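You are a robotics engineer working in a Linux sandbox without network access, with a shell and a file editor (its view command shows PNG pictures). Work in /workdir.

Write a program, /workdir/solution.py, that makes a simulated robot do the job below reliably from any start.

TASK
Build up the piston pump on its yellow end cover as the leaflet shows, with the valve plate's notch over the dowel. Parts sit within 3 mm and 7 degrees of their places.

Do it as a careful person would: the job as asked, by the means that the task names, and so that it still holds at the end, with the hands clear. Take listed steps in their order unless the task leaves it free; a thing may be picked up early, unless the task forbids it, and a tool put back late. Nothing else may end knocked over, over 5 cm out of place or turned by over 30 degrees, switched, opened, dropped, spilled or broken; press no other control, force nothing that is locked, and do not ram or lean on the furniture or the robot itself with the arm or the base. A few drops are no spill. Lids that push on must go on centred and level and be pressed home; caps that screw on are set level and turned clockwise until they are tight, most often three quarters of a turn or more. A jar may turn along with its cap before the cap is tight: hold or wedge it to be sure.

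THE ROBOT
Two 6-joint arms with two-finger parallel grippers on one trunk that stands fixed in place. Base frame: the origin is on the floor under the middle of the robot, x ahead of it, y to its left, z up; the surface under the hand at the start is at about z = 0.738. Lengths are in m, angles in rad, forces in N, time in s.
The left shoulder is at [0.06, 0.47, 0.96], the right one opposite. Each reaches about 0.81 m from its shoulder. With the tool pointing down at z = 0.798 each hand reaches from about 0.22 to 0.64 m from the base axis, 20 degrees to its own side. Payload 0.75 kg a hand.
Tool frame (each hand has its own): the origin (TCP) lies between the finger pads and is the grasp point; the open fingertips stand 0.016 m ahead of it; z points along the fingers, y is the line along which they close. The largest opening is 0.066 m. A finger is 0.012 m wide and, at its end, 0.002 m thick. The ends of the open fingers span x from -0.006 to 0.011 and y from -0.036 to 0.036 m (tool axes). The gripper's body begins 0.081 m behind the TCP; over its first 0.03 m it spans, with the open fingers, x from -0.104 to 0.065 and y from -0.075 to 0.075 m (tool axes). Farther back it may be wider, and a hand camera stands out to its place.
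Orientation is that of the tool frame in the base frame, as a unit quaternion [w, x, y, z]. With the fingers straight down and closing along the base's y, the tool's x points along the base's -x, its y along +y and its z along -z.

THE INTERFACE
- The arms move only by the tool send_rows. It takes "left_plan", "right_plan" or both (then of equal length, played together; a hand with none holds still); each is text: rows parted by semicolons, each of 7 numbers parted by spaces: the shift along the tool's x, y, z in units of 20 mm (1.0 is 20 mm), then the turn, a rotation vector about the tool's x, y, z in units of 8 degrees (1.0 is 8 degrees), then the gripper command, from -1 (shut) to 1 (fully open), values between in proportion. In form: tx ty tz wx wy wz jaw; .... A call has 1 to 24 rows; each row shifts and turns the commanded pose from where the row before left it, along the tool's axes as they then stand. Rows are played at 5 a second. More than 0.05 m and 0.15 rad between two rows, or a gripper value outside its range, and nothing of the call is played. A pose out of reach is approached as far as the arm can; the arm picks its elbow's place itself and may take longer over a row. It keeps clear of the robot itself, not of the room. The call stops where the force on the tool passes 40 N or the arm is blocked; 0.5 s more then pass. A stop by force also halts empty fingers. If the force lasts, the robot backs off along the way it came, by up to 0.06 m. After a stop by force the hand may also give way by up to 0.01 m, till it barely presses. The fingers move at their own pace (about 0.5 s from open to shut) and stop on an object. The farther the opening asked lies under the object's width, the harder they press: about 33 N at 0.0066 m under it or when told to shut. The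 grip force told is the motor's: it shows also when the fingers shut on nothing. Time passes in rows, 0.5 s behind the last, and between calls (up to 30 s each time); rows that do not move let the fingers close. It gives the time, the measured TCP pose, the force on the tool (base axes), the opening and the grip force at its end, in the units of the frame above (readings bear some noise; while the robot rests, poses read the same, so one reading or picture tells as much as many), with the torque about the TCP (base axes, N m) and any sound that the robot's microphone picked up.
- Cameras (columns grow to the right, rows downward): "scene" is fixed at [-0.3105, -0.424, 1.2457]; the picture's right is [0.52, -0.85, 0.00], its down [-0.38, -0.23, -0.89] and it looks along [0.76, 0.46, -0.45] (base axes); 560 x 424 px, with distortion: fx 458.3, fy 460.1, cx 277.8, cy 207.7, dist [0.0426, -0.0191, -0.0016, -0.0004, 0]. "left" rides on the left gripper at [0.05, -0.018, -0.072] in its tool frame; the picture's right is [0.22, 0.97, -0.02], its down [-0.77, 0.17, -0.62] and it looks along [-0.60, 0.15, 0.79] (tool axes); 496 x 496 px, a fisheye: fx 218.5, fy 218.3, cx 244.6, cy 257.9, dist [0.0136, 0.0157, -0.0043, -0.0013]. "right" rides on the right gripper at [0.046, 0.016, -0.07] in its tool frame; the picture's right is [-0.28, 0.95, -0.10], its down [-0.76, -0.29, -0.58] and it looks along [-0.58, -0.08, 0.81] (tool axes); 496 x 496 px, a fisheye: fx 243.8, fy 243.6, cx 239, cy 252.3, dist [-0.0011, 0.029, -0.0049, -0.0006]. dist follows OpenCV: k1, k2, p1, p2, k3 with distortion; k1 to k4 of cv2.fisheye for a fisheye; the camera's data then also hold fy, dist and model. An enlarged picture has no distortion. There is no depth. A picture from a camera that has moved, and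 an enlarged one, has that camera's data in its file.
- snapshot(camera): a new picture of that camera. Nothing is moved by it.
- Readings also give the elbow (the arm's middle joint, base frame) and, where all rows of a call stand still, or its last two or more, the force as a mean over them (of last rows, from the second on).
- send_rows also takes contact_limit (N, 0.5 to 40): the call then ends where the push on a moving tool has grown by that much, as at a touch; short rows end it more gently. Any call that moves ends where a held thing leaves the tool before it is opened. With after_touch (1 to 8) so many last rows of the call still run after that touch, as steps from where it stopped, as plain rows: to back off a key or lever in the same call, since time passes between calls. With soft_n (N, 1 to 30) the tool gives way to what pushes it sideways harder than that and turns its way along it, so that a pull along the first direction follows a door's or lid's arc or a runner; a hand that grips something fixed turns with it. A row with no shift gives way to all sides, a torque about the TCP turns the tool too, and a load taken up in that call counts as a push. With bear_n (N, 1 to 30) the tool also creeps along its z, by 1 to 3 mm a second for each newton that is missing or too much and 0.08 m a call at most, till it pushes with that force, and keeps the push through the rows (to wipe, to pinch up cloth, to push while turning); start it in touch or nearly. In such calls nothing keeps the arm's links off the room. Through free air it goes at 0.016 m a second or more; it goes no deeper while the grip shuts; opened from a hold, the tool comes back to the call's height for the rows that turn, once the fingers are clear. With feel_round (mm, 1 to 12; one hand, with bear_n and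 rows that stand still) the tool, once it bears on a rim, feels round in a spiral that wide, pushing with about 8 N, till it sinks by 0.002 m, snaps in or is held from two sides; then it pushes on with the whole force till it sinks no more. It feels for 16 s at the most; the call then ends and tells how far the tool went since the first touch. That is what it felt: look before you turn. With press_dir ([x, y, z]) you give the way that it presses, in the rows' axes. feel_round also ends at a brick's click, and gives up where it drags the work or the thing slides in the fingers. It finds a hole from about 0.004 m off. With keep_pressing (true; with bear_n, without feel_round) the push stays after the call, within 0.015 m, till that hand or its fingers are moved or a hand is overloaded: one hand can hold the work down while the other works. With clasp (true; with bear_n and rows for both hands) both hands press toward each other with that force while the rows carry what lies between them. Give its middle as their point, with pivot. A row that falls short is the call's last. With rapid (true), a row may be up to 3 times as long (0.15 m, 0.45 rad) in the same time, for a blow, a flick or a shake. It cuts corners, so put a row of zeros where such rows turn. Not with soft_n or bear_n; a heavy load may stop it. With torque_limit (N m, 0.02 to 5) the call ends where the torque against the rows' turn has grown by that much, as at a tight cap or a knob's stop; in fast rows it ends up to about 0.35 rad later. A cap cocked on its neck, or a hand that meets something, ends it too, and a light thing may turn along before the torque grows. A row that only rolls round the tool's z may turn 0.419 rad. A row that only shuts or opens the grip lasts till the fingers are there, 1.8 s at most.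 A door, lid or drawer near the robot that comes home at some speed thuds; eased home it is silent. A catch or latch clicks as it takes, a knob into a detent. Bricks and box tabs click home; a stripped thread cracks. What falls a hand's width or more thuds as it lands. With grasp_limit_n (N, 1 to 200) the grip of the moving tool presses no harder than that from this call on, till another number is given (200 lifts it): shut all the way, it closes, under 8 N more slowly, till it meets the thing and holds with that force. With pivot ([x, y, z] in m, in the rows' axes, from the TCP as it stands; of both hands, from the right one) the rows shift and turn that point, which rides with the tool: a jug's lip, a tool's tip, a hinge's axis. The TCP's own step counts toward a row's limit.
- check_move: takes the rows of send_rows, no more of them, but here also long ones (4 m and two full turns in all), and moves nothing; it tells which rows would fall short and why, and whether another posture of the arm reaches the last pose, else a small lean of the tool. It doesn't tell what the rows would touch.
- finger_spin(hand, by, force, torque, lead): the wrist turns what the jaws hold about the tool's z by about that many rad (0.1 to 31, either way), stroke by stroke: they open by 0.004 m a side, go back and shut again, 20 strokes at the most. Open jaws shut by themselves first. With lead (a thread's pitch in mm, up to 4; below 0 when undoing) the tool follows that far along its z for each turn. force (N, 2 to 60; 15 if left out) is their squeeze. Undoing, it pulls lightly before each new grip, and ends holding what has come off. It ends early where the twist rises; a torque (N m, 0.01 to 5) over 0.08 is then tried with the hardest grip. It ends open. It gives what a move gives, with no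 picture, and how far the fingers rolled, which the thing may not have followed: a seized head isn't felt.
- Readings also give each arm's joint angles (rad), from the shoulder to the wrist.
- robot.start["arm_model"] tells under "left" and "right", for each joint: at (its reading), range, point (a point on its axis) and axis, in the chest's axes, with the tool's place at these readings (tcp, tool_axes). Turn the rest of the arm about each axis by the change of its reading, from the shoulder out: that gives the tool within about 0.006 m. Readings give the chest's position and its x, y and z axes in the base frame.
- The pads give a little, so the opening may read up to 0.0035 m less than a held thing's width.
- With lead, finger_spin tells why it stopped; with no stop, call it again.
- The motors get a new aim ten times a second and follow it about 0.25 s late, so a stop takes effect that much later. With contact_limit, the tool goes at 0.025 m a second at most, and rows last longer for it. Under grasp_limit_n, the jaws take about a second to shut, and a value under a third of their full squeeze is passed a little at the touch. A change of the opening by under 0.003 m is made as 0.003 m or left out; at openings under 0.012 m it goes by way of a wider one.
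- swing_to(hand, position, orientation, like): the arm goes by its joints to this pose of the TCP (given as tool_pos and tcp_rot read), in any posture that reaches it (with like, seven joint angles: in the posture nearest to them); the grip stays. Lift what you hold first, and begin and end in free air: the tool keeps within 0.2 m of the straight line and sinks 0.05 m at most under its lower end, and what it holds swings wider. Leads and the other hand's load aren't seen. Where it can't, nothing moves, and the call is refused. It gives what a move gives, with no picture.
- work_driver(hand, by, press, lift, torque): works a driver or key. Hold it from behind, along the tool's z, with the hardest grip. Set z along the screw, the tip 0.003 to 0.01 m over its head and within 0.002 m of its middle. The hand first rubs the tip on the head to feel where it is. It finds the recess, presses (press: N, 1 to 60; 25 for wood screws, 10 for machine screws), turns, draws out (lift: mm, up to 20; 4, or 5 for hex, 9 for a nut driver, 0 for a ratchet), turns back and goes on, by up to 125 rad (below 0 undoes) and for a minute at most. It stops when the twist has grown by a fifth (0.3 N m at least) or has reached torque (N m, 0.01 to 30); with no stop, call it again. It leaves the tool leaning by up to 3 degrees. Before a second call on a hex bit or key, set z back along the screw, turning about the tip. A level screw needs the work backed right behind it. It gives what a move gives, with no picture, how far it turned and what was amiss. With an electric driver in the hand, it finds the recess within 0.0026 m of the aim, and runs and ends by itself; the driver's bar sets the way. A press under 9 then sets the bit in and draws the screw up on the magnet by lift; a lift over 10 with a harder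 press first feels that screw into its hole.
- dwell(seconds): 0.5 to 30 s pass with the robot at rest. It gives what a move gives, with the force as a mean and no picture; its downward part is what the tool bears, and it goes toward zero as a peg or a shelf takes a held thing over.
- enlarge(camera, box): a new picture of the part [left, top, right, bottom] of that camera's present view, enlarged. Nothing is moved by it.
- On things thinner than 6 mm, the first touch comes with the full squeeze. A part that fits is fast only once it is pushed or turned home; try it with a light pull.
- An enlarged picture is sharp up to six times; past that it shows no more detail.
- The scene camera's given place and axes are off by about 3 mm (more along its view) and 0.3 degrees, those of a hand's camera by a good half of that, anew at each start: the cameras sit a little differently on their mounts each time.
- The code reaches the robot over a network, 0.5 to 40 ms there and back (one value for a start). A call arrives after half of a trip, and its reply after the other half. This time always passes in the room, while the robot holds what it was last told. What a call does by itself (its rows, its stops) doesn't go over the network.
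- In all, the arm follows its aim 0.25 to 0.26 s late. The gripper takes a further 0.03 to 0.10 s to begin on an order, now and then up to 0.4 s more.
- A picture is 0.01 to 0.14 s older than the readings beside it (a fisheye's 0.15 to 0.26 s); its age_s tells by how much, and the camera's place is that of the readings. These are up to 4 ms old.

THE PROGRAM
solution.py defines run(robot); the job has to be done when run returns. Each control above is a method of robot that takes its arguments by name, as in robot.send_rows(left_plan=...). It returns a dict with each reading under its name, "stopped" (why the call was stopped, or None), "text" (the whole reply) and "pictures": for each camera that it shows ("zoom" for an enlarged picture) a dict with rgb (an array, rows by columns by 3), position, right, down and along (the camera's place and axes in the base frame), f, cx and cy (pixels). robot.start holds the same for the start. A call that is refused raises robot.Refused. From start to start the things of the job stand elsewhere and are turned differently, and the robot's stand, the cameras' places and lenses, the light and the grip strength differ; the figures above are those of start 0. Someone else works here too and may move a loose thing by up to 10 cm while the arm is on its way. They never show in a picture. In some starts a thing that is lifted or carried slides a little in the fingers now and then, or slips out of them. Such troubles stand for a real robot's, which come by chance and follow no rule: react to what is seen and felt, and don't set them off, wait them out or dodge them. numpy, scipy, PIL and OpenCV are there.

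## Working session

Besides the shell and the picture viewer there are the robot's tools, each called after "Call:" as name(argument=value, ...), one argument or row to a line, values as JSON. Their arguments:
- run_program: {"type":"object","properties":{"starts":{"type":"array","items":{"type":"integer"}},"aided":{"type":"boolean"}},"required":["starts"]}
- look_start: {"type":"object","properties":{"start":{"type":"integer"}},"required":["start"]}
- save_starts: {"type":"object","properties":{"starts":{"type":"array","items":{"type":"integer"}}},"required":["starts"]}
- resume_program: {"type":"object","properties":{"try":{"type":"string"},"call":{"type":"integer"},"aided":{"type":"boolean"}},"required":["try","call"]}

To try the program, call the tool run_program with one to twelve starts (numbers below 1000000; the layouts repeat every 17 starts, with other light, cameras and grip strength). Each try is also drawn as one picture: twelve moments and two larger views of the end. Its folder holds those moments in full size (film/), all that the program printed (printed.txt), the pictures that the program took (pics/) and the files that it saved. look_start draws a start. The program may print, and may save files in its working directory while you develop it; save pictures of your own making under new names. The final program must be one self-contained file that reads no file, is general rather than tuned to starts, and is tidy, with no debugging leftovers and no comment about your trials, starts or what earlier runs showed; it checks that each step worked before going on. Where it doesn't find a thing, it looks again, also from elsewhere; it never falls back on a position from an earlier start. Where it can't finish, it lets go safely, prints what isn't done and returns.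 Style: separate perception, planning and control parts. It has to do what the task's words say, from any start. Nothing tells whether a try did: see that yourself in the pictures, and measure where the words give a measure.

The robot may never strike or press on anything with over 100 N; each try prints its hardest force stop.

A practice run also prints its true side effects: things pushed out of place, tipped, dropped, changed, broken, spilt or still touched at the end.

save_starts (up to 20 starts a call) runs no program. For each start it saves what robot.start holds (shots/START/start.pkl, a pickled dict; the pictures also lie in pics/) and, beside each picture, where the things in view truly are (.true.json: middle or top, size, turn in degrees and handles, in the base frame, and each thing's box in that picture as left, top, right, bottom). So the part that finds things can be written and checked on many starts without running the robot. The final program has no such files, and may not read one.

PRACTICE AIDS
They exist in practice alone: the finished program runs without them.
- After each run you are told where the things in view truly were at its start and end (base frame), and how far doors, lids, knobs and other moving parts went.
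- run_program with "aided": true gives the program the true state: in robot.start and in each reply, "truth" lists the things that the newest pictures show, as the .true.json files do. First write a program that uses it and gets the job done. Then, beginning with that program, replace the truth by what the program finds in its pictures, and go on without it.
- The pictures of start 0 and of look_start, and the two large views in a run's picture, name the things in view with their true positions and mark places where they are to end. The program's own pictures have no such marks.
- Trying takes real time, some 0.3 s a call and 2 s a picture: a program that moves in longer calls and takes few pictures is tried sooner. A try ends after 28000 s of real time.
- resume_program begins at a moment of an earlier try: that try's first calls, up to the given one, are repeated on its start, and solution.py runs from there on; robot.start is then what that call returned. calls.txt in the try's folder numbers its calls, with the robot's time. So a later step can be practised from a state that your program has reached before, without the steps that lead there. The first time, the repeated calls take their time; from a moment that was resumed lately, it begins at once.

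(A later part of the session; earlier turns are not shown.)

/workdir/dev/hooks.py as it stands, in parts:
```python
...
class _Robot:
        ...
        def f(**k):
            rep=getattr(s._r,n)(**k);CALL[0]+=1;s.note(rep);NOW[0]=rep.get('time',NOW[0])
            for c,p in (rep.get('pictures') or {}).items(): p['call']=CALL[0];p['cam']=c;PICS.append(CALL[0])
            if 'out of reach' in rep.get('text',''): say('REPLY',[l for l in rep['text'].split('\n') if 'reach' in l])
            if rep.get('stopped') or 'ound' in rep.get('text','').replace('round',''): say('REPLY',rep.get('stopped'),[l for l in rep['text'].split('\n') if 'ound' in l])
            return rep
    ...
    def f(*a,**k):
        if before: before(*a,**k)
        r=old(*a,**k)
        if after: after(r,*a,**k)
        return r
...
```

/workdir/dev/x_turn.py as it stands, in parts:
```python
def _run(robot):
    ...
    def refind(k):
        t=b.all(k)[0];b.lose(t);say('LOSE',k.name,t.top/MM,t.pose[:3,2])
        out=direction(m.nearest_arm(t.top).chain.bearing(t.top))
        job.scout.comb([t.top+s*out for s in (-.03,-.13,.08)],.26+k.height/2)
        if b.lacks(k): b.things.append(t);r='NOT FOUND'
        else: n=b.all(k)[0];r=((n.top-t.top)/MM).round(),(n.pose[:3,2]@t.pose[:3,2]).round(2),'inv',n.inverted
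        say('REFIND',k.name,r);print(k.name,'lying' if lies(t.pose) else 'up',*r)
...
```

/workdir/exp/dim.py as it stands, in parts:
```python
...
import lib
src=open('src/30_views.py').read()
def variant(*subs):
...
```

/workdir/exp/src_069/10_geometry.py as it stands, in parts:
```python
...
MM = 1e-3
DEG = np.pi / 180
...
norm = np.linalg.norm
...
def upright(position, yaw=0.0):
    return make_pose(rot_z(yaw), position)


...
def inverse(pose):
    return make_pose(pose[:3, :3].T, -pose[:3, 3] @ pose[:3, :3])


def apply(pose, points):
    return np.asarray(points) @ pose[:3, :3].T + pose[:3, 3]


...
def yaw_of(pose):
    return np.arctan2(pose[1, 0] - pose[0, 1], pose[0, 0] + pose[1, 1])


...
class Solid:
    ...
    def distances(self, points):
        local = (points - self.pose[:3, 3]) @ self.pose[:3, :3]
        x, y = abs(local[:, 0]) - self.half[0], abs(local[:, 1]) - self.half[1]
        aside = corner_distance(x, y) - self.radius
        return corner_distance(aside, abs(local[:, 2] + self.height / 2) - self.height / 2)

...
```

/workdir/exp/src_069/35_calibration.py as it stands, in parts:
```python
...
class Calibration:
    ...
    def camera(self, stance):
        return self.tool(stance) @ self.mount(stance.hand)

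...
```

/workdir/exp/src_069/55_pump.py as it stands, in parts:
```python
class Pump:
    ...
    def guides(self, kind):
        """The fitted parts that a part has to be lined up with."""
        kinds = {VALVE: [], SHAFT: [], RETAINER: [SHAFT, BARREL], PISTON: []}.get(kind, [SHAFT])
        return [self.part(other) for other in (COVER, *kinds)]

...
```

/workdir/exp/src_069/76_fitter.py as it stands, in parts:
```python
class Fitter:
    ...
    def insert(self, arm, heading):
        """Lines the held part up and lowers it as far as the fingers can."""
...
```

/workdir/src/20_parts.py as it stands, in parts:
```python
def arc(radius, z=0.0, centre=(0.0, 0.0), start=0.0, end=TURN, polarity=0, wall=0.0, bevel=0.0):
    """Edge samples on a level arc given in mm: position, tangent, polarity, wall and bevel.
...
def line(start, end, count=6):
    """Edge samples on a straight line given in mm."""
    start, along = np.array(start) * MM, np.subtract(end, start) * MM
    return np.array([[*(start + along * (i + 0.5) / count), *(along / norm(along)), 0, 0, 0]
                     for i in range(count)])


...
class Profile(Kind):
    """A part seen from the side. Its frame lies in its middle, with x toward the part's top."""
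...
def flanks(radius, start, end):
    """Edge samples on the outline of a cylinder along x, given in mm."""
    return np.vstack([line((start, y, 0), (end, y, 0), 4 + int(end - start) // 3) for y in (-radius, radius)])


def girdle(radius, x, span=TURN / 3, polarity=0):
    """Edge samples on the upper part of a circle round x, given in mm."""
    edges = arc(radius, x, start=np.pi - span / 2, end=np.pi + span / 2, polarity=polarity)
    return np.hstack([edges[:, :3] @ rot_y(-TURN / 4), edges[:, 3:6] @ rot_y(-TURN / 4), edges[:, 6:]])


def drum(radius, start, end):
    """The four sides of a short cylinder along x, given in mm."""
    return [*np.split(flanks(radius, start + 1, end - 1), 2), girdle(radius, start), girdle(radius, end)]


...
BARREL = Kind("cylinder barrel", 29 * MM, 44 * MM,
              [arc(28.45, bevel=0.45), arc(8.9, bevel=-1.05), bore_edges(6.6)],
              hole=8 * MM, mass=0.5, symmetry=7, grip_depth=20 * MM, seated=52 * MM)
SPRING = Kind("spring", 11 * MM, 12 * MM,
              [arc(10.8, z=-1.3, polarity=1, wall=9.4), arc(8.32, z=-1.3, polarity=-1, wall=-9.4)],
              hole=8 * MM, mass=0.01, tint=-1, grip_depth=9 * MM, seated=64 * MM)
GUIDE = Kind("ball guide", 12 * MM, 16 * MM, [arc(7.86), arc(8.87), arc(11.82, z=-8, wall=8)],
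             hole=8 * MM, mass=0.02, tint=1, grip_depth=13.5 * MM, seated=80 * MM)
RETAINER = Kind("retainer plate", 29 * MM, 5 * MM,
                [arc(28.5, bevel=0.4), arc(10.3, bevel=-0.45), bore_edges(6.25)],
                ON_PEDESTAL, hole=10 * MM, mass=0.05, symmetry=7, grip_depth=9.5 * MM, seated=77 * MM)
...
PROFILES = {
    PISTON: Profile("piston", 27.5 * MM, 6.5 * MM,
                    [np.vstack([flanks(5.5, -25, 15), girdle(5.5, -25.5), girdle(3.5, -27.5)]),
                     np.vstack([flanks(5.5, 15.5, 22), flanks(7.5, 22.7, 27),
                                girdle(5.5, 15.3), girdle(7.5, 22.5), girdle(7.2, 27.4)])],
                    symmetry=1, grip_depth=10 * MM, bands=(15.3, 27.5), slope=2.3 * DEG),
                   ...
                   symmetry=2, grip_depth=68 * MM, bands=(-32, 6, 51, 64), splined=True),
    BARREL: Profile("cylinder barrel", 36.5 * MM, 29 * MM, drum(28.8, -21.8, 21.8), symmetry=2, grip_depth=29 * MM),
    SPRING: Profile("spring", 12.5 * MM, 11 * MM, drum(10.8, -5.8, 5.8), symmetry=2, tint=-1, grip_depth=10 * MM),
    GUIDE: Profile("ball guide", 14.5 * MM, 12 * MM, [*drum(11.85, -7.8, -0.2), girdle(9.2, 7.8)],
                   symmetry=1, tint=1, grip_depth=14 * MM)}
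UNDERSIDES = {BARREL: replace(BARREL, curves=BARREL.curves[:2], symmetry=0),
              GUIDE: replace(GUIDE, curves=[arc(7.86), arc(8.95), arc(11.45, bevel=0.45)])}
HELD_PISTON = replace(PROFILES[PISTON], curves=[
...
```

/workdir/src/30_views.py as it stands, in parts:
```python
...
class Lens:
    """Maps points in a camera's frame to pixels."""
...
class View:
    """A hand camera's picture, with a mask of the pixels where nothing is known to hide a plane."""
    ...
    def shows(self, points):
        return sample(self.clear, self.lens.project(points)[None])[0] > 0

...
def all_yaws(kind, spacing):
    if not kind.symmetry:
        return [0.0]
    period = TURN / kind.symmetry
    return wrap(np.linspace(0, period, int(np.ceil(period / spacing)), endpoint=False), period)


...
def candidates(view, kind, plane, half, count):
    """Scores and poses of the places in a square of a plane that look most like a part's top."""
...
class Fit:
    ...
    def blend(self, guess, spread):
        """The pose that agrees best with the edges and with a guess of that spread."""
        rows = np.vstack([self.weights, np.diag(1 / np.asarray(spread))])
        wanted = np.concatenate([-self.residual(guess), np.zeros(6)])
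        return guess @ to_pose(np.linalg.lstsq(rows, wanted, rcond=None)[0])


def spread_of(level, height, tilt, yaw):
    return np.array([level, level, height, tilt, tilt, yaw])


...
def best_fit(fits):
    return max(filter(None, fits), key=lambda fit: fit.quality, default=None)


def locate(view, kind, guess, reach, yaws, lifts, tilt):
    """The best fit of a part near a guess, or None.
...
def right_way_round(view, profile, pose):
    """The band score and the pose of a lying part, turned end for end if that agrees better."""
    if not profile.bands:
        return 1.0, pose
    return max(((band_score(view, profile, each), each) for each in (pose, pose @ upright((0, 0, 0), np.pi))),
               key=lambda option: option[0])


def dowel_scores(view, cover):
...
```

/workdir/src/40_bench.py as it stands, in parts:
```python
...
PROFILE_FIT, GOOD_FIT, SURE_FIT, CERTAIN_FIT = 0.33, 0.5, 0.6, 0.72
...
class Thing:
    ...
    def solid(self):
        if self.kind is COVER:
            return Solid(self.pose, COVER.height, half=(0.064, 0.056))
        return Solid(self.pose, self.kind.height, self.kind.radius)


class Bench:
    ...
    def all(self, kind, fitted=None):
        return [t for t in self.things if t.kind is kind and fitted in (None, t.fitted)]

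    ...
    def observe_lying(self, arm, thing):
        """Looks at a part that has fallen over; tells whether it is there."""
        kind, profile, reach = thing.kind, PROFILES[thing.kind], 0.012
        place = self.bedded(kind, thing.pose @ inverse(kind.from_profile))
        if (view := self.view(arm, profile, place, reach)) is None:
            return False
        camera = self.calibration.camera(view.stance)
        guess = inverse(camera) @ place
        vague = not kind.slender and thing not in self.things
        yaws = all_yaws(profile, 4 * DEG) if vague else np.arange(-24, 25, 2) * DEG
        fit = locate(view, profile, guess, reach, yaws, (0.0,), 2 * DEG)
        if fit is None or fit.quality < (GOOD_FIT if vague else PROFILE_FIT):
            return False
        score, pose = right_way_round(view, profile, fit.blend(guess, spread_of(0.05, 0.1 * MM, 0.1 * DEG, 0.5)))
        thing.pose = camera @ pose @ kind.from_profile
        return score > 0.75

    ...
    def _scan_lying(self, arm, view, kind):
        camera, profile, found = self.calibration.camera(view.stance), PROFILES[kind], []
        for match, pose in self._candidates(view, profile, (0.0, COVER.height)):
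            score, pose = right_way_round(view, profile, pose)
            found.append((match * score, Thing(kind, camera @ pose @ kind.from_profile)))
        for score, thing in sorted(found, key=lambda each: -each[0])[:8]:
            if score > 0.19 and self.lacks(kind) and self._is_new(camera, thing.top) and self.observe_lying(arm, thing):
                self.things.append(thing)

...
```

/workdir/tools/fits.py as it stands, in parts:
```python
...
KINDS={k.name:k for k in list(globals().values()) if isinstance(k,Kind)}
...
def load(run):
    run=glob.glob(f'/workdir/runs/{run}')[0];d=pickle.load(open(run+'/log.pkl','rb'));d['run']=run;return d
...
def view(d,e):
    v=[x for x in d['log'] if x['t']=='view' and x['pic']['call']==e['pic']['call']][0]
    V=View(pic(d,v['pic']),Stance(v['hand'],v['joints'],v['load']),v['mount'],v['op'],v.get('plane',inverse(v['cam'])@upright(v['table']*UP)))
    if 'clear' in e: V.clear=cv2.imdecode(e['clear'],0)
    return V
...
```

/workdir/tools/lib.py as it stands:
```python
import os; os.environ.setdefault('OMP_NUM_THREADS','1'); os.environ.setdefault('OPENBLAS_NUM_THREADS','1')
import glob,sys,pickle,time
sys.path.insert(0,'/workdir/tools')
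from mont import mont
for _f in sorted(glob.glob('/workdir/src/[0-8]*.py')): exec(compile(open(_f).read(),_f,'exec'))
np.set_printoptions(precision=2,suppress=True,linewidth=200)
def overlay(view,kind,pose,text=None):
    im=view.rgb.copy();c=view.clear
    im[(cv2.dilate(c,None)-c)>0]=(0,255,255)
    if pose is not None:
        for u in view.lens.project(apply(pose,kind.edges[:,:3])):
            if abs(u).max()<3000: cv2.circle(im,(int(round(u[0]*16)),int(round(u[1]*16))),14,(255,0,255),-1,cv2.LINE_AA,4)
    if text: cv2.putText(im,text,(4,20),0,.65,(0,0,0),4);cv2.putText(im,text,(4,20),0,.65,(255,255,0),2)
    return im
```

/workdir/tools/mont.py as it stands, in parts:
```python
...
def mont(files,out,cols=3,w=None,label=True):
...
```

View /workdir/v/a.png

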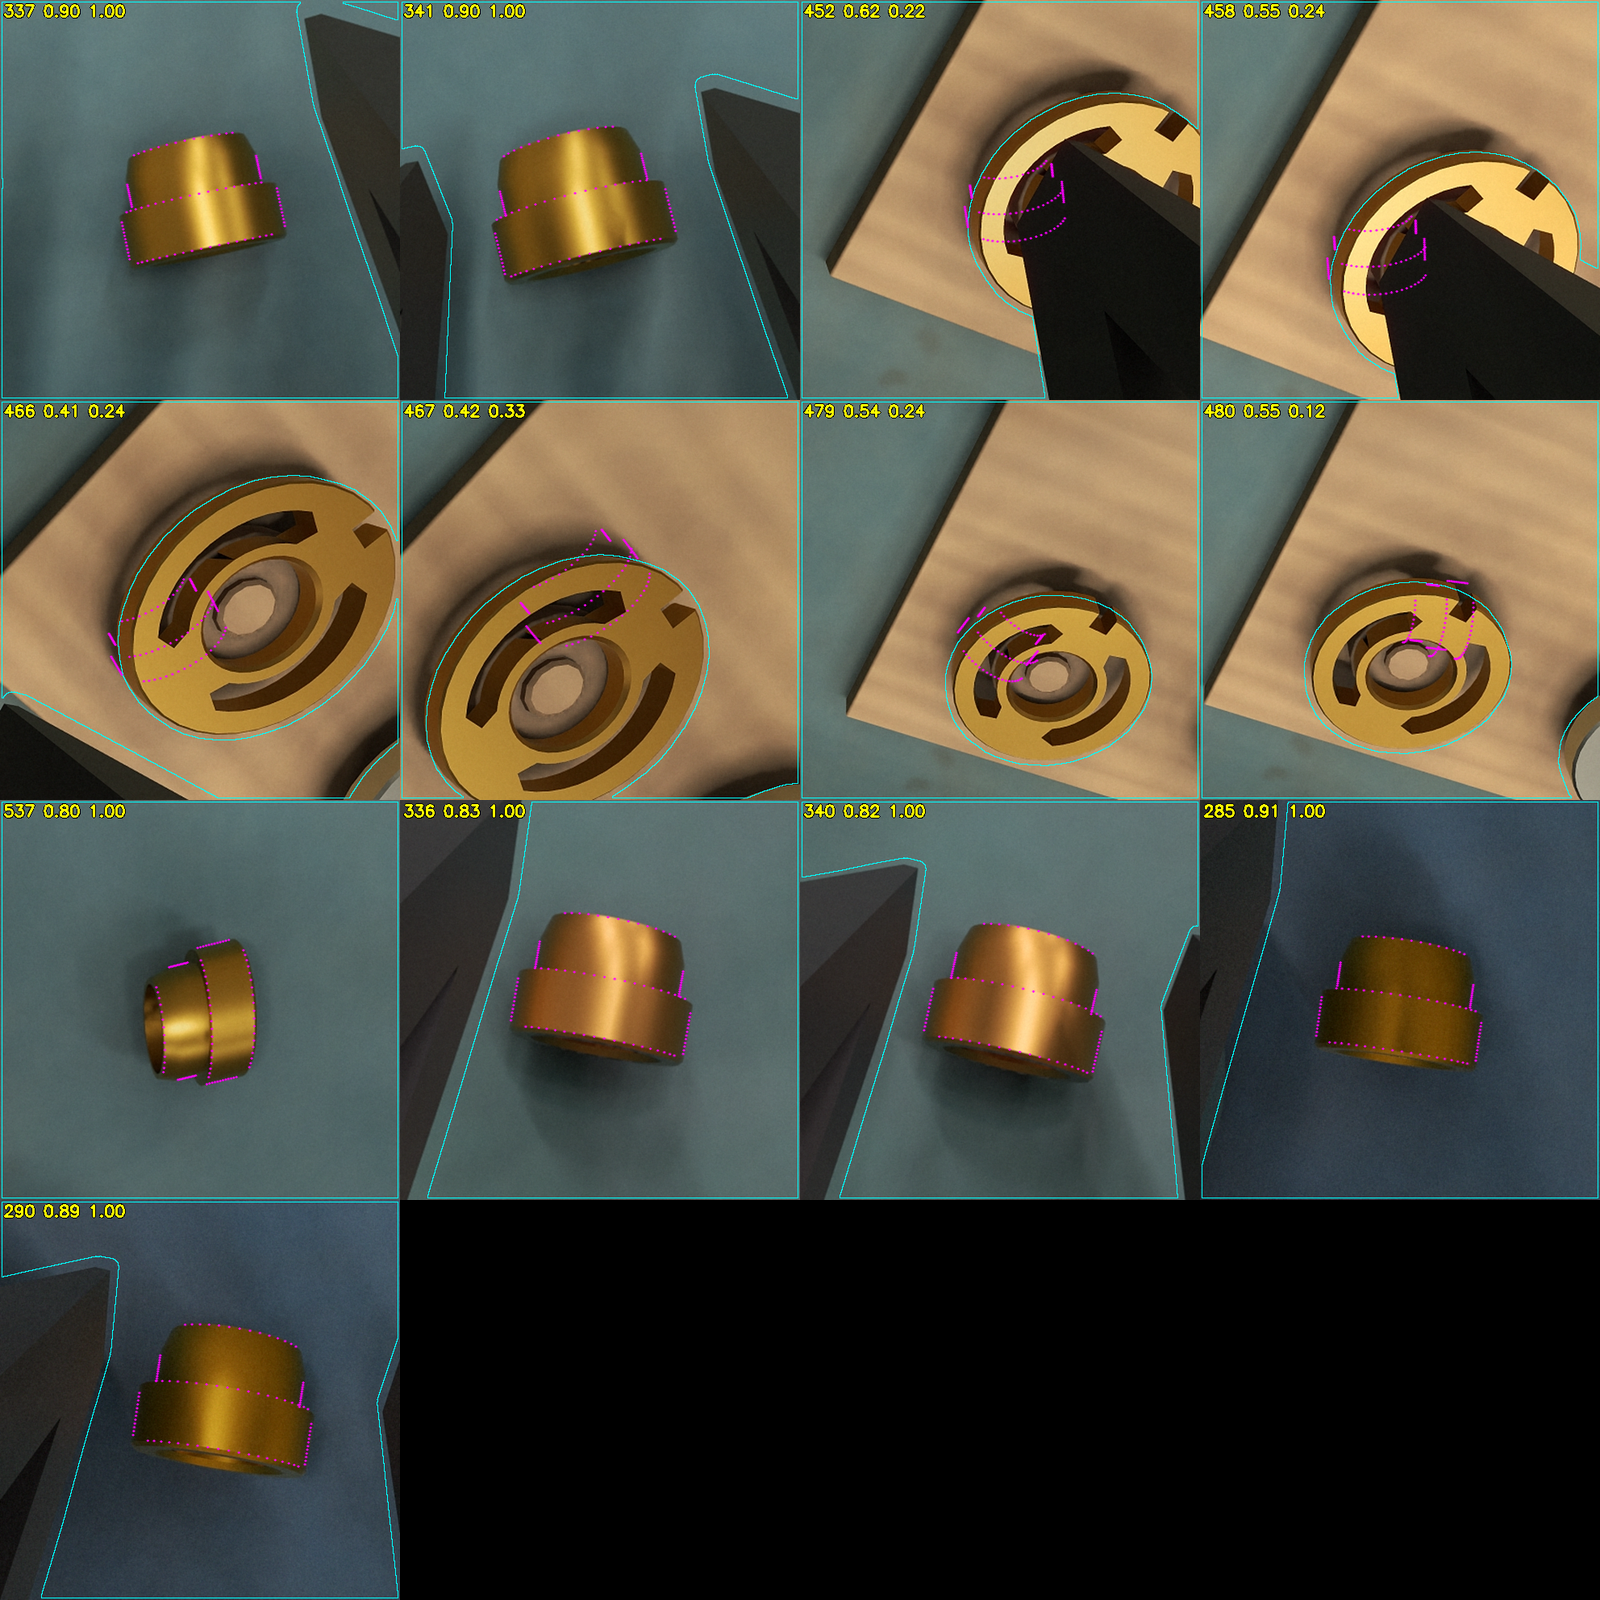

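```bash
cd /workdir; python3 - <<'E'
from tools.sub import sub
sub('20_parts.py' if 'def drum' in open('src/20_parts.py').read() else '10_geometry.py','''def drum(radius, start, end):
    """The four sides of a short cylinder along x, given in mm."""
    return [*np.split(flanks(radius, start + 1, end - 1), 2), girdle(radius, start), girdle(radius, end)]
''','''def drum(steps, rims):
    """The two flanks and the rims of a short part along x, from (radius, start, end) and (radius, x) in mm."""
    return [*(np.vstack([line((start, side * radius, 0), (end, side * radius, 0), 24 // len(steps))
                         for radius, start, end in steps]) for side in (-1, 1)),
            np.vstack([girdle(*rim) for rim in rims])]
''')
sub('20_parts.py','''    BARREL: Profile("cylinder barrel", 36.5 * MM, 29 * MM, drum(28.8, -21.8, 21.8), symmetry=2, grip_depth=29 * MM),
    SPRING: Profile("spring", 12.5 * MM, 11 * MM, drum(10.8, -5.8, 5.8), symmetry=2, tint=-1, grip_depth=10 * MM),
    GUIDE: Profile("ball guide", 14.5 * MM, 12 * MM, [*drum(11.85, -7.8, -0.2), girdle(9.2, 7.8)],
                   symmetry=1, tint=1, grip_depth=14 * MM)}
''','''    BARREL: Profile("cylinder barrel", 36.5 * MM, 29 * MM, drum([(28.8, -21, 21)], [(28.8, -21.8), (28.8, 21.8)]),
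                    symmetry=2, grip_depth=29 * MM),
    SPRING: Profile("spring", 12.5 * MM, 11 * MM,
                    [np.vstack([flanks(10.5, -4.4, 4.4), girdle(10.5, -5.4), girdle(10.5, 5.4)])],
                    symmetry=2, tint=-1, grip_depth=10 * MM),
    GUIDE: Profile("ball guide", 14.5 * MM, 12 * MM,
                   drum([(11.9, -7, -0.8), (9.9, 0.8, 4.5)], [(11.8, -7.7), (11.9, -0.1), (8.9, 7.9)]),
                   symmetry=1, tint=1, grip_depth=14 * MM)}
''')
sub('20_parts.py','curves=[arc(7.86), arc(8.95), arc(11.45, bevel=0.45)])}','curves=[arc(7.9, z=-1.2), arc(8.95), arc(11.45, bevel=0.45)])}')
E
cat > tools/tune2.py <<'E'
import sys;sys.path.insert(0,'/workdir/tools')
from fits import *
D={r:load('070_start%d'%r) for r in (257,260,261)}
for r,K,lo,hi,true in [(257,GUIDE,515,537,(335,-105)),(260,GUIDE,414,427,(371,78)),(257,SPRING,440,484,(434,442)),(261,SPRING,385,391,(514,261)),(260,BARREL,245,252,(318,-70)),(257,BARREL,241,247,(331,444))]:
    d=D[r];T=[Thing(KINDS[n] if n!='retainer plate' else RETAINER,p) for n,p,f in d['things'] if n!=K.name]
    for v in d['log']:
        if v['t']=='view' and v['pic']['cam']!='zoom' and lo<=v['pic']['call']<=hi:
            V=view(d,v);cam=v['cam'];P=PROFILES[K]
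            pl=inverse(cam)@upright([*cam[:2,3],v['table']+P.height])
            C=sorted(candidates(V,P,pl,.7*(cam[2,3]-v['table']),24),key=lambda c:-c[0]);out=[]
            for s,p in C:
                w=(cam@p)[:3,3];sight=np.linspace(w,cam[:3,3],60)
                if min(t.solid.distances(sight).min() for t in T)>K.radius/2: out.append('%.2f%s'%(s,'*'*int(norm(w[:2]/MM-true)<14)))
            print(r,K.name,v['pic']['call'],'off %.0f'%norm(cam[:2,3]/MM-true),*out[:10])
E
python3 tools/tune2.py; python3 tools/refit.py 070_start257,070_start260,070_start261 "cylinder barrel_P"
```

```text
257 ball guide 526 off 61 0.56* 0.44 0.41 0.35 0.33 0.31 0.31 0.30
260 ball guide 420 off 35 0.45* 0.38 0.36 0.35 0.34 0.33 0.30 0.29 0.29
257 spring 444 off 29 0.71* 0.42
257 spring 463 off 126 0.65* 0.44* 0.40
257 spring 476 off 81 0.66* 0.48
261 spring 389 off 33 0.68*
260 cylinder barrel 250 off 56 0.52* 0.40 0.40 0.29 0.29 0.28 0.28 0.27 0.27
257 cylinder barrel 246 off 44 0.61* 0.46 0.45 0.41 0.38 0.38 0.36 0.34 0.32 0.31
cylinder barrel 0.82>0.82(55.3) 1.00>1.00(53.7) 0.95>0.95(54.4) 0.93>0.93(1.1) 0.36>0.36(4.5) 0.45>0.45(-1.9) 0.41>0.41(-0.9) 0.27>0.27(-1.2) 0.18>0.18(12.1) 0.25>0.25(-1.7) 0.35>0.35(4.2) 0.99>0.99(44.5) 1.00>1.00(44.1) 1.00>1.00(44.2) 0.91>0.91(-1.1) 0.19>0.19(3.9) 0.21>0.21(-1.0) 0.19>0.19(43.6) 0.18>0.18(-0.9) 0.09>0.09(4.9) 0.18>0.18(-0.9) 1.00>1.00(1.8) 0.46>0.46(53.9) 0.98>0.98(44.5) 1.00>1.00(44.5) 0.99>0.99(44.7) 0.63>0.63(0.4) 0.49>0.49(2.7) 0.40>0.40(-6.2) 0.53>0.53(4.2) 0.43>0.43(2.1)
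cylinder barrel_P 0.84>0.99(-1.9) 0.94>0.94(-0.9) 0.86>0.90(0.0) 0.80>0.82(-0.9) 0.87>0.77(-0.9) 0.87>0.91(-0.4) 0.79>0.81(-0.2) 0.25>0.22(1.3) 0.84>0.21(-6.3) 0.40>0.47(4.5) 0.67>0.74(-0.5) 0.80>0.80(-1.9) 0.88>0.91(0.1) 0.27>0.31(7.6) 0.34>0.34(4.4) 0.26>0.36(4.8) 0.35>0.22(7.7) 0.36>0.30(-6.7) 0.23>0.32(4.9) 0.25>0.27(-3.2) 0.29>0.36(-3.4)
```

```bash
cd /workdir; python3 - <<'E'
from tools.sub import sub
sub('40_bench.py','''        kind, profile, reach = thing.kind, PROFILES[thing.kind], 0.012
''','''        kind, profile, reach = thing.kind, PROFILES[thing.kind], max(0.012, 0.7 * thing.kind.radius)
''')
sub('40_bench.py','''        vague = not kind.slender and thing not in self.things
        yaws = all_yaws(profile, 4 * DEG) if vague else np.arange(-24, 25, 2) * DEG
        fit = locate(view, profile, guess, reach, yaws, (0.0,), 2 * DEG)
        if fit is None or fit.quality < (GOOD_FIT if vague else PROFILE_FIT):
            return False
        score, pose = right_way_round(view, profile, fit.blend(guess, spread_of(0.05, 0.1 * MM, 0.1 * DEG, 0.5)))
''','''        sectors = [np.arange(-24, 25, 2) * DEG] if kind.slender else np.array_split(all_yaws(profile, 4 * DEG), 6)
        fit = best_fit(locate(view, profile, guess, reach, yaws, (0.0,), 2 * DEG) for yaws in sectors)
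        if fit is None or fit.quality < (PROFILE_FIT if kind.slender else SURE_FIT):
            return False
        guess = guess if kind.slender else guess @ upright((0, 0, 0), yaw_of(inverse(guess) @ fit.pose))
        score, pose = right_way_round(view, profile, fit.blend(guess, spread_of(0.05, 0.1 * MM, 0.1 * DEG, 0.5)))
''')
sub('30_views.py','''    """The band score and the pose of a lying part, turned end for end if that agrees better."""
    if not profile.bands:
        return 1.0, pose
''','''    """The band score and the pose of a lying part, turned end for end if that agrees better.

    A part without bands scores by how much of its outline is in view.
    """
    if not profile.bands:
        return view.shows(apply(pose, profile.edges[:, :3])).mean(), pose
''')
sub('40_bench.py','''            score, pose = right_way_round(view, profile, pose)
            found.append((match * score, Thing(kind, camera @ pose @ kind.from_profile)))
''','''            score, pose = right_way_round(view, profile, pose)
            sight = np.linspace((camera @ pose)[:3, 3], camera[:3, 3], 60)
            if kind.slender or all(t.solid.distances(sight).min() > kind.radius / 2 for t in self.things):
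                found.append((match * score, Thing(kind, camera @ pose @ kind.from_profile)))
''')
E
grep -n "guess = guess if" -B12 -A5 src/40_bench.py; cat src/55_pump.py src/76_fitter.py
```

```text
166-    def observe_lying(self, arm, thing):
167-        """Looks at a part that has fallen over; tells whether it is there."""
168-        kind, profile, reach = thing.kind, PROFILES[thing.kind], max(0.012, 0.7 * thing.kind.radius)
169-        place = self.bedded(kind, thing.pose @ inverse(kind.from_profile))
170-        if (view := self.view(arm, profile, place, reach)) is None:
171-            return False
172-        camera = self.calibration.camera(view.stance)
173-        guess = inverse(camera) @ place
174-        sectors = [np.arange(-24, 25, 2) * DEG] if kind.slender else np.array_split(all_yaws(profile, 4 * DEG), 6)
175-        fit = best_fit(locate(view, profile, guess, reach, yaws, (0.0,), 2 * DEG) for yaws in sectors)
176-        if fit is None or fit.quality < (PROFILE_FIT if kind.slender else SURE_FIT):
177-            return False
178:        guess = guess if kind.slender else guess @ upright((0, 0, 0), yaw_of(inverse(guess) @ fit.pose))
179-        score, pose = right_way_round(view, profile, fit.blend(guess, spread_of(0.05, 0.1 * MM, 0.1 * DEG, 0.5)))
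180-        thing.pose = camera @ pose @ kind.from_profile
181-        return score > 0.75
182-
183-    def observe_rotor(self, arm):


class Pump:
    """Where the parts belong, given those that are fitted so far."""

    BEARING_DEPTH = 11 * MM    # the shaft has some play, and leans about a point that far under the cover's face

    def __init__(self, bench):
        self.bench = bench

    def part(self, kind):
        return self.bench.all(kind, fitted=True)[0]

    def to_do(self):
        """The kinds of the parts that are still to be fitted, in their order."""
        return ORDER[sum(thing.fitted for thing in self.bench.things if thing.kind is not COVER):]

    def guides(self, kind):
        """The fitted parts that a part has to be lined up with."""
        kinds = {VALVE: [], SHAFT: [], RETAINER: [SHAFT, BARREL], PISTON: []}.get(kind, [SHAFT])
        return [self.part(other) for other in (COVER, *kinds)]

    def runout(self):
        """The level way from the cover's axis to the top of the leaning shaft."""
        return (self.part(SHAFT).top - self.part(COVER).top) * [1, 1, 0]

    def seat(self, kind):
        """The pose in which the next part of that kind belongs."""
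        cover = self.part(COVER)
        if kind is PISTON:
            position = apply(self.part(RETAINER).pose, BORES[len(self.bench.all(PISTON, fitted=True))])
        elif kind in (VALVE, SHAFT):
            position = cover.top
        else:
            share = (self.mouth(kind) + self.BEARING_DEPTH) / (SHAFT.seated + self.BEARING_DEPTH)
            position = cover.top + share * self.runout()
        yaw = yaw_of(self.part(BARREL).pose if kind is RETAINER else cover.pose)
        return upright([*position[:2], cover.top[2] + kind.seated], yaw)

    def height_of(self, thing):
        """How far a part that comes next is over its seat."""
        return thing.top[2] - self.seat(thing.kind)[2, 3]

    def occupant(self, kind):
        """The part of that kind that rests over the next seat and does not count as fitted, or None."""
        return next((thing for thing in self.bench.all(kind, fitted=False)
                     if level_distance(thing.pose, self.seat(kind)) < 9 * MM and not lies(thing.pose)), None)

    def is_started(self, thing):
        """Whether a part is a piston whose tip has entered the barrel."""
        tip = PISTON.seated - PISTON.height
        return thing.kind is PISTON and tip + self.height_of(thing) < BARREL.seated - 5 * MM

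    def is_home(self, thing):
        kind, seat = thing.kind, self.seat(thing.kind)
        if kind is VALVE and (abs(wrap(yaw_of(thing.pose) - yaw_of(seat))) > 6 * DEG
                              or level_distance(thing.pose, seat) > 1.5 * MM):
            return False
        if kind is THRUST and norm(self.runout()) > 2.3 * MM:
            return False
        return (self.height_of(thing) < {VALVE: 1.1, PISTON: 1.3, SPRING: 5}.get(kind, 2.6) * MM
                and tilt_of(thing.pose) < 6 * DEG)

    def accept(self, thing):
        """Counts a part that is home as fitted."""
        thing.pose = upright(thing.top - self.height_of(thing) * UP, yaw_of(thing.pose))
        thing.level, thing.fitted = COVER.height + thing.kind.seated, True

    def finished_solids(self):
        cover = self.part(COVER).pose
        return [Solid(shifted(cover, kind.seated * UP), kind.seated, kind.radius) for kind in (SHAFT, THRUST)]

    @staticmethod
    def leeway(kind):
        """How well a part has to be lined up before it is lowered."""
        return {VALVE: 1.0, BARREL: 2.0, RETAINER: 0.9, PISTON: 1.2}.get(kind, 1.3) * MM

    @staticmethod
    def mouth(kind):
        """How high over the cover's face a part first meets what guides it."""
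        return {VALVE: 6 * MM, SHAFT: 3.5 * MM, RETAINER: GUIDE.seated, PISTON: RETAINER.seated}.get(kind, SHAFT.seated)

    def entry(self, kind):
        """How far over its seat a part is then."""
        return self.mouth(kind) + kind.height - kind.seated

    @staticmethod
    def hover(kind):
        """How far over its seat a part has to be to move freely over the pump."""
        tallest = VALVE.seated if kind in (VALVE, SHAFT) else SHAFT.seated
        return tallest + 0.014 + kind.height - kind.seated

    @staticmethod
    def release(kind):
        """How far over its seat a part is let go; the fingers have no room between the pistons' heads."""
        return 12 * MM if kind is PISTON else 0.0

    def station(self, kind):
        return Station(shifted(self.seat(kind), self.release(kind) * UP), kind.grip_depth,
                       min(2 * kind.radius + 8 * MM, FULL_OPENING), self.hover(kind) - self.release(kind),
                       self.bench.solids(self.occupant(kind)), kind.mass)


class Fitter:
    """Puts held parts on the pump and sees them home."""

    def __init__(self, pump, mover, steady):
        self.pump, self.bench, self.mover, self.steady = pump, pump.bench, mover, steady

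    def _check_hold(self, arm):
        arm.settle()
        Handler.check_grip(arm)
        if not self.bench.observe_held(arm):
            raise Failed(f"the {arm.held.kind.name} cannot be made out in the fingers")

    def _look_at_guides(self, arm, kind):
        """Measures what a part has to be lined up with; tells whether any of it was seen."""
        seen = [self.bench.observe(arm, guide) for guide in self.pump.guides(kind)]
        if kind is PISTON:
            return self.bench.observe_rotor(arm) or self.steady.present and self.bench.observe_rotor(self.steady.arm)
        return any(seen)

    def _seated(self, arm, heading, height=0.0):
        """The tool pose in which the held part is that far over its seat."""
        kind = arm.held.kind
        return shifted(arm.placing(self.pump.seat(kind), heading, kind.symmetry), height * UP)

    def _line_up(self, arm, heading):
        """Brings the held part over its seat, by way of a place from where the camera sees past it."""
        kind, pump = arm.held.kind, self.pump
        over = self._seated(arm, heading, pump.hover(kind) + 4 * MM)
        sight = apply(over, arm.hold[:3, 3]) - apply(over, self.bench.calibration.mount(arm.hand)[:3, 3])
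        shadow = max(kind.radius + sight @ direction(heading), 0) * kind.height / -sight[2]
        aside = pump.part(COVER).top - pump.seat(kind)[:3, 3] - (0.032 + kind.radius + shadow) * direction(heading)
        self.mover.travel(arm, shifted(over, aside * [1, 1, 0]), 0.7)
        if kind is PISTON:
            self.steady.hold()
        self._check_hold(arm)
        if not self._look_at_guides(arm, kind):
            raise Failed("the pump is not where it was")
        arm.follow(straight(arm.tool, self._seated(arm, heading, pump.hover(kind))), 0.4)
        self._check_hold(arm)
        if kind is PISTON:
            self.bench.observe_rotor(arm)

    def _show_piston(self, arm, heading):
        """Holds the piston before the steadying hand's camera, as its own sees it only end on."""
        watcher, slant = self.steady.arm, self.steady.lean + 12 * DEG
        place = watcher.camera[:3, 3] + 0.135 * (np.sin(slant) * direction(self.steady.heading) - np.cos(slant) * UP)
        self.mover.travel(arm, arm.placing(upright(place), heading, 0), 0.7)
        self._check_hold(arm)
        self.bench.observe_swing(arm, watcher)

    @staticmethod
    def _rounds(kind):
        """For each round, where a part is tried in turn, in mm outward from the shoulder and across.

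        An arm that bears down slides outward. A slender part, which may hang askew, is tried all round.
        """
        middle = np.array([-0.5, 0, 0])
        ring = [middle + 2.2 * direction(sixth * TURN / 6) for sixth in (3, 1, 5, 2, 4, 0)]
        if kind is PISTON:
            return [[aim] for aim in (middle, middle, middle, *ring)]
        return 2 * [[middle, *ring] if kind is SHAFT else [(-0.7, 0, 0), (-1.2, 0.8, 0), (-1.2, -0.8, 0), (-2, 0, 0)]]

    def _enter(self, arm, heading, aim):
        """Lowers the held part onto what guides it; tells whether it went on."""
        kind = arm.held.kind
        mouth, bite = self._seated(arm, heading, self.pump.entry(kind)), (7.5 if kind is PISTON else 5.5) * MM
        goal = shifted(mouth, rot_z(arm.chain.bearing(mouth[:3, 3])) @ aim * MM)
        arm.approach(shifted(goal, 2 * MM * UP), arm.foot, self.pump.leeway(kind))
        if (arm.lower(shifted(goal, -bite * UP), arm.foot, 4 * MM, 5.0) < 3.6 * MM
                and (kind is not VALVE or norm(arm.miss(mouth, arm.foot)[:2]) < 2.2 * MM)):
            return True
        arm.lift(0.011, arm.foot, 0.011)
        self._check_hold(arm)
        return False

    def _sink(self, arm, heading):
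        """Takes an entered part down to where it is let go.

        A piston's tip only has to find the bore. The thrust plate sets the leaning shaft upright on its way.
        Once the heavy barrel is well on the shaft it stays there, as a stretched arm could not lift it again.
        """
        kind = arm.held.kind
        goal = self._seated(arm, heading, self.pump.release(kind))
        if kind is PISTON:
            return arm.press(goal, arm.hold[:3, 3], 12.0) < 8.9 * MM and self.bench.observe_held(arm)
        if kind is THRUST:
            goal = shifted(goal, -self.pump.runout())
        down = arm.lower(goal, arm.foot, 0.013) < (0.05 if kind is BARREL else 5 * MM)
        if down and kind is THRUST:
            arm.shove(goal, arm.foot)
        return down

    def insert(self, arm, heading):
        """Lines the held part up and lowers it as far as the fingers can."""
        kind = arm.held.kind
        for aims in self._rounds(kind):
            self._line_up(arm, heading)
            if any(self._enter(arm, heading, aim) for aim in aims) and self._sink(arm, heading):
                return
            below = -arm.miss(self._seated(arm, heading, self.pump.hover(kind)), arm.foot)[2]
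            arm.lift(below, arm.foot, max(below - 8 * MM, 0))
            if kind is PISTON:
                self.steady.relax()
                self._show_piston(arm, heading)
        raise Failed(f"the {kind.name} does not go in")

    def _press_piston(self, piston, plan, force):
        """Pushes a piston home with the tips of the closed fingers."""
        arm, height = self.mover.arms[plan.hand], self.pump.height_of(piston)
        spot = piston.top - height * UP - 2 * MM * direction(plan.place_heading)
        goal = shifted(grip_pose(1.5 * MM, plan.place_heading, min(plan.lean, 48 * DEG)), spot)
        point = apply(inverse(goal), spot)
        self.mover.travel(arm, shifted(goal, (height + 0.014) * UP), 0.6)
        arm.set_opening(0.0)
        self.steady.hold()
        arm.approach(shifted(goal, (height + 5 * MM) * UP), point, 2 * MM)
        arm.press(goal, point, force)
        self.steady.relax()

    def inspect(self, thing, plan):
        """Looks where a part has come to rest over its seat; tells whether it is there."""
        arm, kind, seen = self.mover.arms[plan.hand], thing.kind, False
        seat = self.pump.seat(kind)[:3, 3]
        spin = wrap(plan.place_heading - arm.chain.bearing(seat)) * -SIDE[arm.hand]
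        for back, side in ((0.05, 0.0), (0.035, 1.0), (0.035, -1.0)):
            self.mover.look_from(arm, seat - back * direction(plan.place_heading + side), 0.25, spin, 38 * DEG)
            self._look_at_guides(arm, kind)
            if self.bench.find_over(arm, thing, self.pump.seat(kind), self.pump.hover(kind) - 0.014):
                if seen or kind is PISTON or self.pump.is_home(thing):
                    return True
                seen = True
        return seen

    def finish(self, thing, plan):
        """Sees a part that rests over its seat home."""
        for force in (20.0, 20.0, 24.0, 28.0):
            if thing.kind is PISTON:
                self._press_piston(thing, plan, force)
            if not self.inspect(thing, plan):
                self.bench.lose(thing)
                raise Failed(f"the {thing.kind.name} is not to be seen on the pump")
            if self.pump.is_home(thing):
                self.pump.accept(thing)
                return
            if not self.pump.is_started(thing):
                break
        raise Failed(f"the {thing.kind.name} has not come to rest in its place")
```

```bash
cd /workdir; python3 - <<'E'
from tools.sub import sub
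sub('40_bench.py','''        guess = guess if kind.slender else guess @ upright((0, 0, 0), yaw_of(inverse(guess) @ fit.pose))
''','''        guess = guess @ upright((0, 0, 0), yaw_of(inverse(guess) @ fit.pose))
''')
E
ls runs/*/log.pkl | wc -l; nproc; cat > tools/tune3.py <<'E'
import sys;sys.path.insert(0,'/workdir/tools')
from fits import *
from multiprocessing import Pool
cv2.setNumThreads(1)
def job(run):
    out=[]
    try: d=load(run)
    except Exception as x: return out
    for e in d['log']:
        if e['t']=='fit' and e['kind'] in('ball guide','ball guide_U') and (e['q'] or 0)>.5 and 'tilt' in e and e['tilt']<.02:
            try: v=view(d,e)
            except Exception: continue
            if (e['cam']@e['pose'])[2,3]-d['table']>.06: continue
            F=[locate(v,K,e['guess'],e['reach'],e['yaws'],e['lifts'],e['tilt']) for K in (GUIDE,UNDERSIDES[GUIDE])]
            if all(F): out.append((run,e['pic']['call'],e['kind'],v,e,F[0].quality,F[1].quality,F[0].pose,F[1].pose))
    return out
if __name__=='__main__':
    R=[f.split('/')[-2] for f in sorted(glob.glob('/workdir/runs/0[5-7]*/log.pkl'))]
    A=sum(Pool(4).map(job,R),[]);pickle.dump([a[:3]+(dict(a[3].__dict__,lens=a[3].lens.__dict__,stance=None),)+a[4:] for a in A],open('/tmp/guides.pkl','wb'))
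    print(len(A))
    for a in sorted(A,key=lambda a:abs(a[5]-a[6]))[:25]:
        eye=inverse(a[7])[:3,3];print(a[0],a[1],a[2],'%.2f %.2f'%a[5:7],'dist %.0f ang %.0f'%(norm(eye)/MM,np.arctan2(norm(eye[:2]),eye[2])/DEG))
    mont([overlay(a[3],UNDERSIDES[GUIDE],None,'%s %d %.2f %.2f'%(a[0][-3:],a[1],a[5],a[6]))[90:-90,90:-90] for a in sorted(A,key=lambda a:abs(a[5]-a[6]))[:20]],'/workdir/v/a.png',5,316)
E
python3 tools/tune3.py
```

```text
162
2
150
066_start241 349 ball guide 0.97 0.87 dist 145 ang 5
065_start243 356 ball guide 1.00 0.84 dist 152 ang 2
054_start173 89 ball guide 0.84 0.68 dist 275 ang 7
054_start183 379 ball guide 0.90 0.73 dist 121 ang 9
070_start261 349 ball guide 0.80 1.00 dist 107 ang 15
066_start241 100 ball guide 0.86 0.64 dist 277 ang 7
066_start241 352 ball guide 0.94 0.72 dist 111 ang 6
066_start251 452 ball guide 1.00 0.78 dist 158 ang 4
065_start243 91 ball guide 0.84 0.62 dist 280 ang 9
065_start238 89 ball guide 1.00 0.77 dist 286 ang 3
054_start174 105 ball guide 0.80 0.56 dist 289 ang 10
054_start181 359 ball guide 0.93 0.67 dist 114 ang 9
065_start234 482 ball guide 1.00 0.74 dist 157 ang 5
054_start183 84 ball guide 0.86 0.60 dist 288 ang 6
066_start251 82 ball guide 0.82 0.55 dist 287 ang 6
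066_start250 343 ball guide 0.92 0.64 dist 154 ang 8
065_start233 365 ball guide 0.90 0.62 dist 117 ang 10
065_start232 357 ball guide 1.00 0.72 dist 153 ang 3
066_start240 348 ball guide 1.00 0.72 dist 158 ang 5
065_start232 86 ball guide 0.79 0.51 dist 306 ang 22
070_start261 347 ball guide 0.71 1.00 dist 107 ang 15
066_start249 442 ball guide 0.96 0.68 dist 113 ang 9
053_start151 373 ball guide 0.87 0.58 dist 155 ang 9
070_start261 251 ball guide 0.88 0.59 dist 105 ang 11
066_start250 346 ball guide 0.94 0.64 dist 116 ang 11
```

View /workdir/v/a.png

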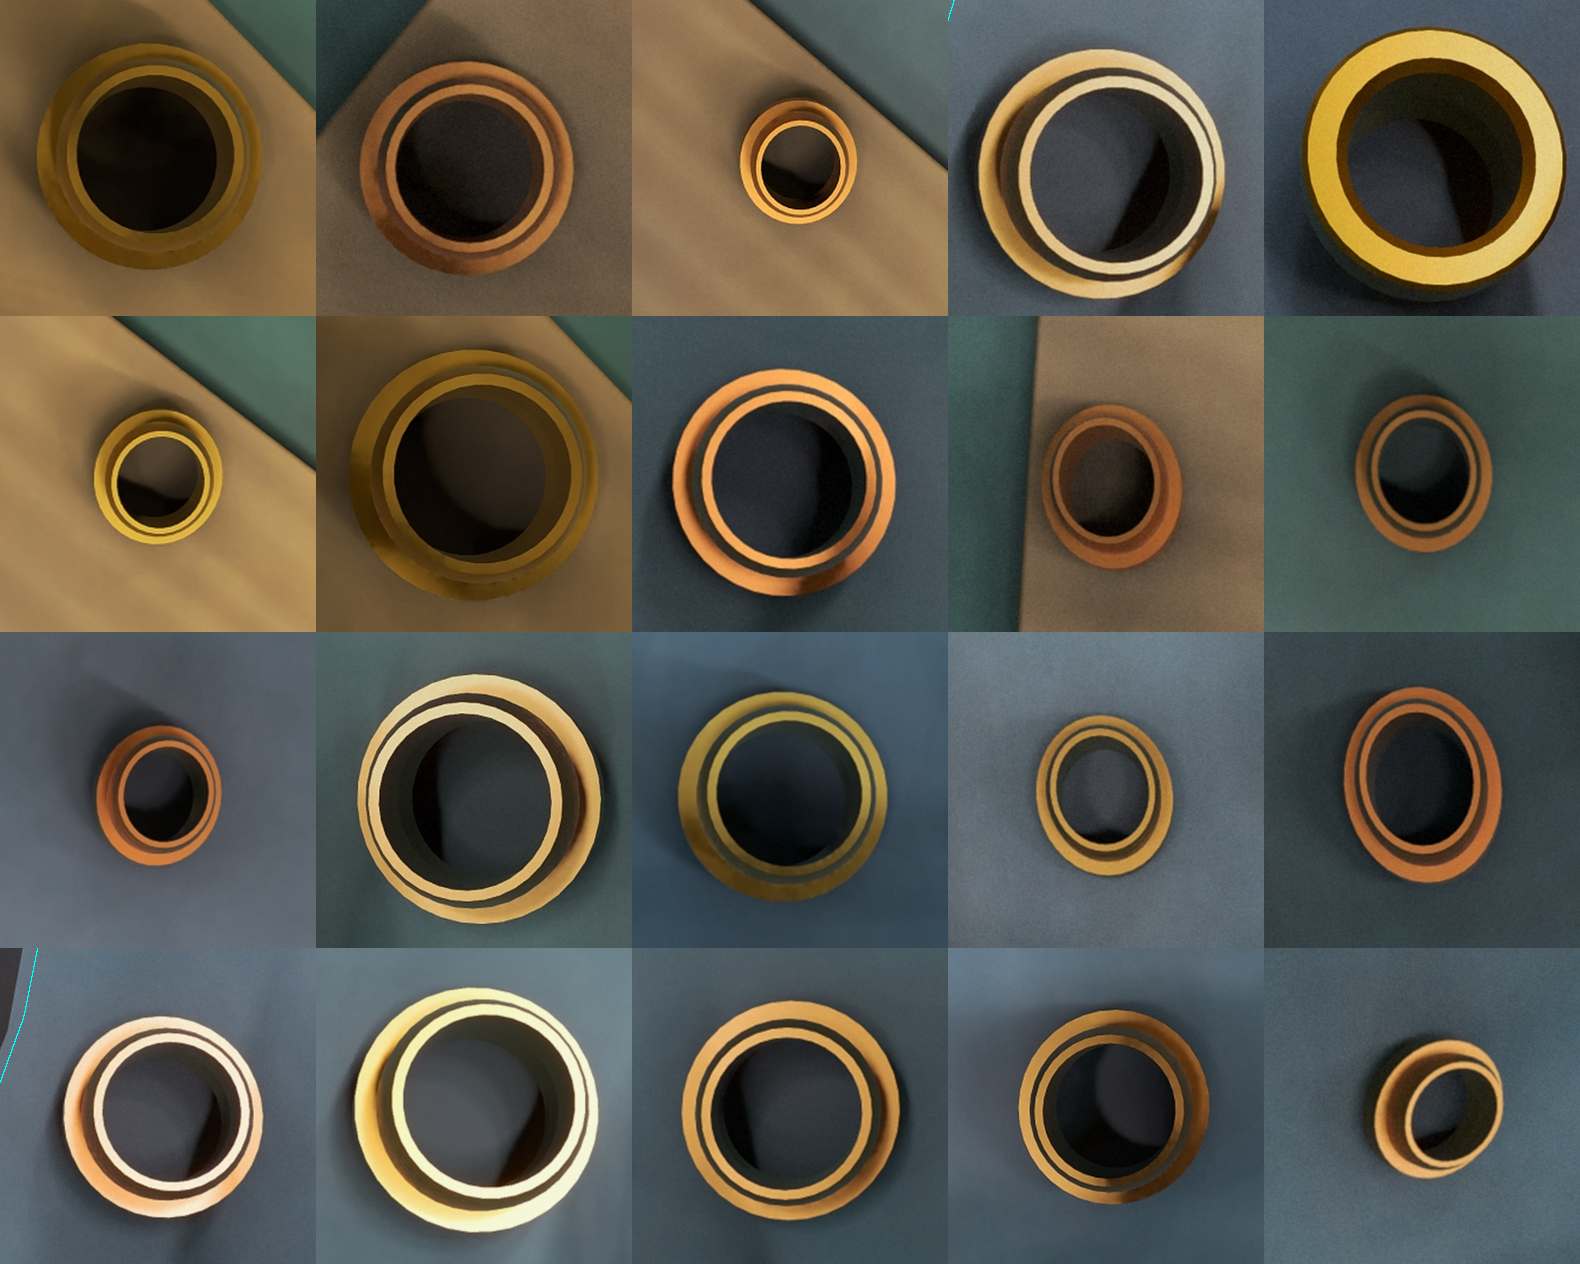

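```bash
cd /workdir; cat > tools/tune4.py <<'E'
import sys;sys.path.insert(0,'/workdir/tools')
from fits import *
A=pickle.load(open('/tmp/guides.pkl','rb'))
def mk(dd):
    v=View.__new__(View);v.__dict__=dict(dd);l=Lens.__new__(Lens);l.__dict__=dd['lens'];v.lens=l;return v
U=replace(GUIDE,curves=[arc(7.9,z=-1.2),arc(8.95,polarity=-1),arc(11.45,bevel=.45)])
G=replace(GUIDE,curves=[arc(7.86),arc(8.87,polarity=1),arc(11.82,z=-8,wall=8)])
R=[]
for a in A:
    v=mk(a[3]);e=a[4]
    R.append((a[5],a[6],*[locate(v,K,e['guess'],e['reach'],e['yaws'],e['lifts'],e['tilt']).quality for K in (G,U)]))
R=np.array(R);up=R[:,0]>R[:,1]
print('inverted',R[~up].T)
X=R[up];print('upright, least margin');print(X[np.argsort(X[:,0]-X[:,3])[:15]].T);print('polarity loss');print(X[np.argsort(X[:,2]-X[:,0])[:15]].T)
E
python3 tools/tune4.py
```

```text
inverted [[0.53 0.52 0.52 0.57 0.41 0.61 0.57 0.55 0.49 0.58 0.61 0.66 0.61 0.46 0.39 0.71 0.66 0.8  0.7 ]
 [1.   1.   1.   1.   1.   1.   1.   1.   1.   1.   1.   1.   1.   0.93 1.   1.   1.   1.   1.  ]
 [0.24 0.29 0.29 0.31 0.23 0.24 0.29 0.23 0.23 0.27 0.24 0.32 0.37 0.33 0.29 0.3  0.25 0.43 0.35]
 [1.   1.   1.   1.   1.   1.   1.   1.   1.   1.   1.   1.   1.   0.85 1.   1.   1.   1.   1.  ]]
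upright, least margin
[[0.9  0.84 0.8  0.86 0.94 0.93 0.87 0.96 0.77 0.88 0.89 0.84 0.9  0.92 0.92]
 [0.73 0.62 0.56 0.55 0.64 0.67 0.58 0.68 0.47 0.59 0.56 0.68 0.62 0.64 0.57]
 [0.9  0.84 0.8  0.86 0.94 0.93 0.87 0.96 0.77 0.88 0.83 0.84 0.9  0.92 0.92]
 [0.67 0.6  0.51 0.55 0.63 0.61 0.54 0.63 0.43 0.54 0.55 0.5  0.55 0.55 0.55]]
polarity loss
[[1.   0.96 0.82 0.91 0.89 0.87 0.83 0.78 0.93 1.   0.97 0.89 0.96 1.   0.93]
 [0.45 0.49 0.24 0.35 0.36 0.32 0.28 0.25 0.56 0.72 0.87 0.56 0.55 0.64 0.56]
 [0.67 0.69 0.6  0.71 0.72 0.73 0.7  0.67 0.84 0.93 0.91 0.83 0.92 0.97 0.92]
 [0.47 0.49 0.22 0.23 0.24 0.26 0.31 0.23 0.55 0.34 0.55 0.55 0.52 0.55 0.49]]
```

```bash
cd /workdir; python3 tools/fits.py 070_start261,070_start260,070_start257 "k=='cylinder barrel_U'"
```

```text
12
```

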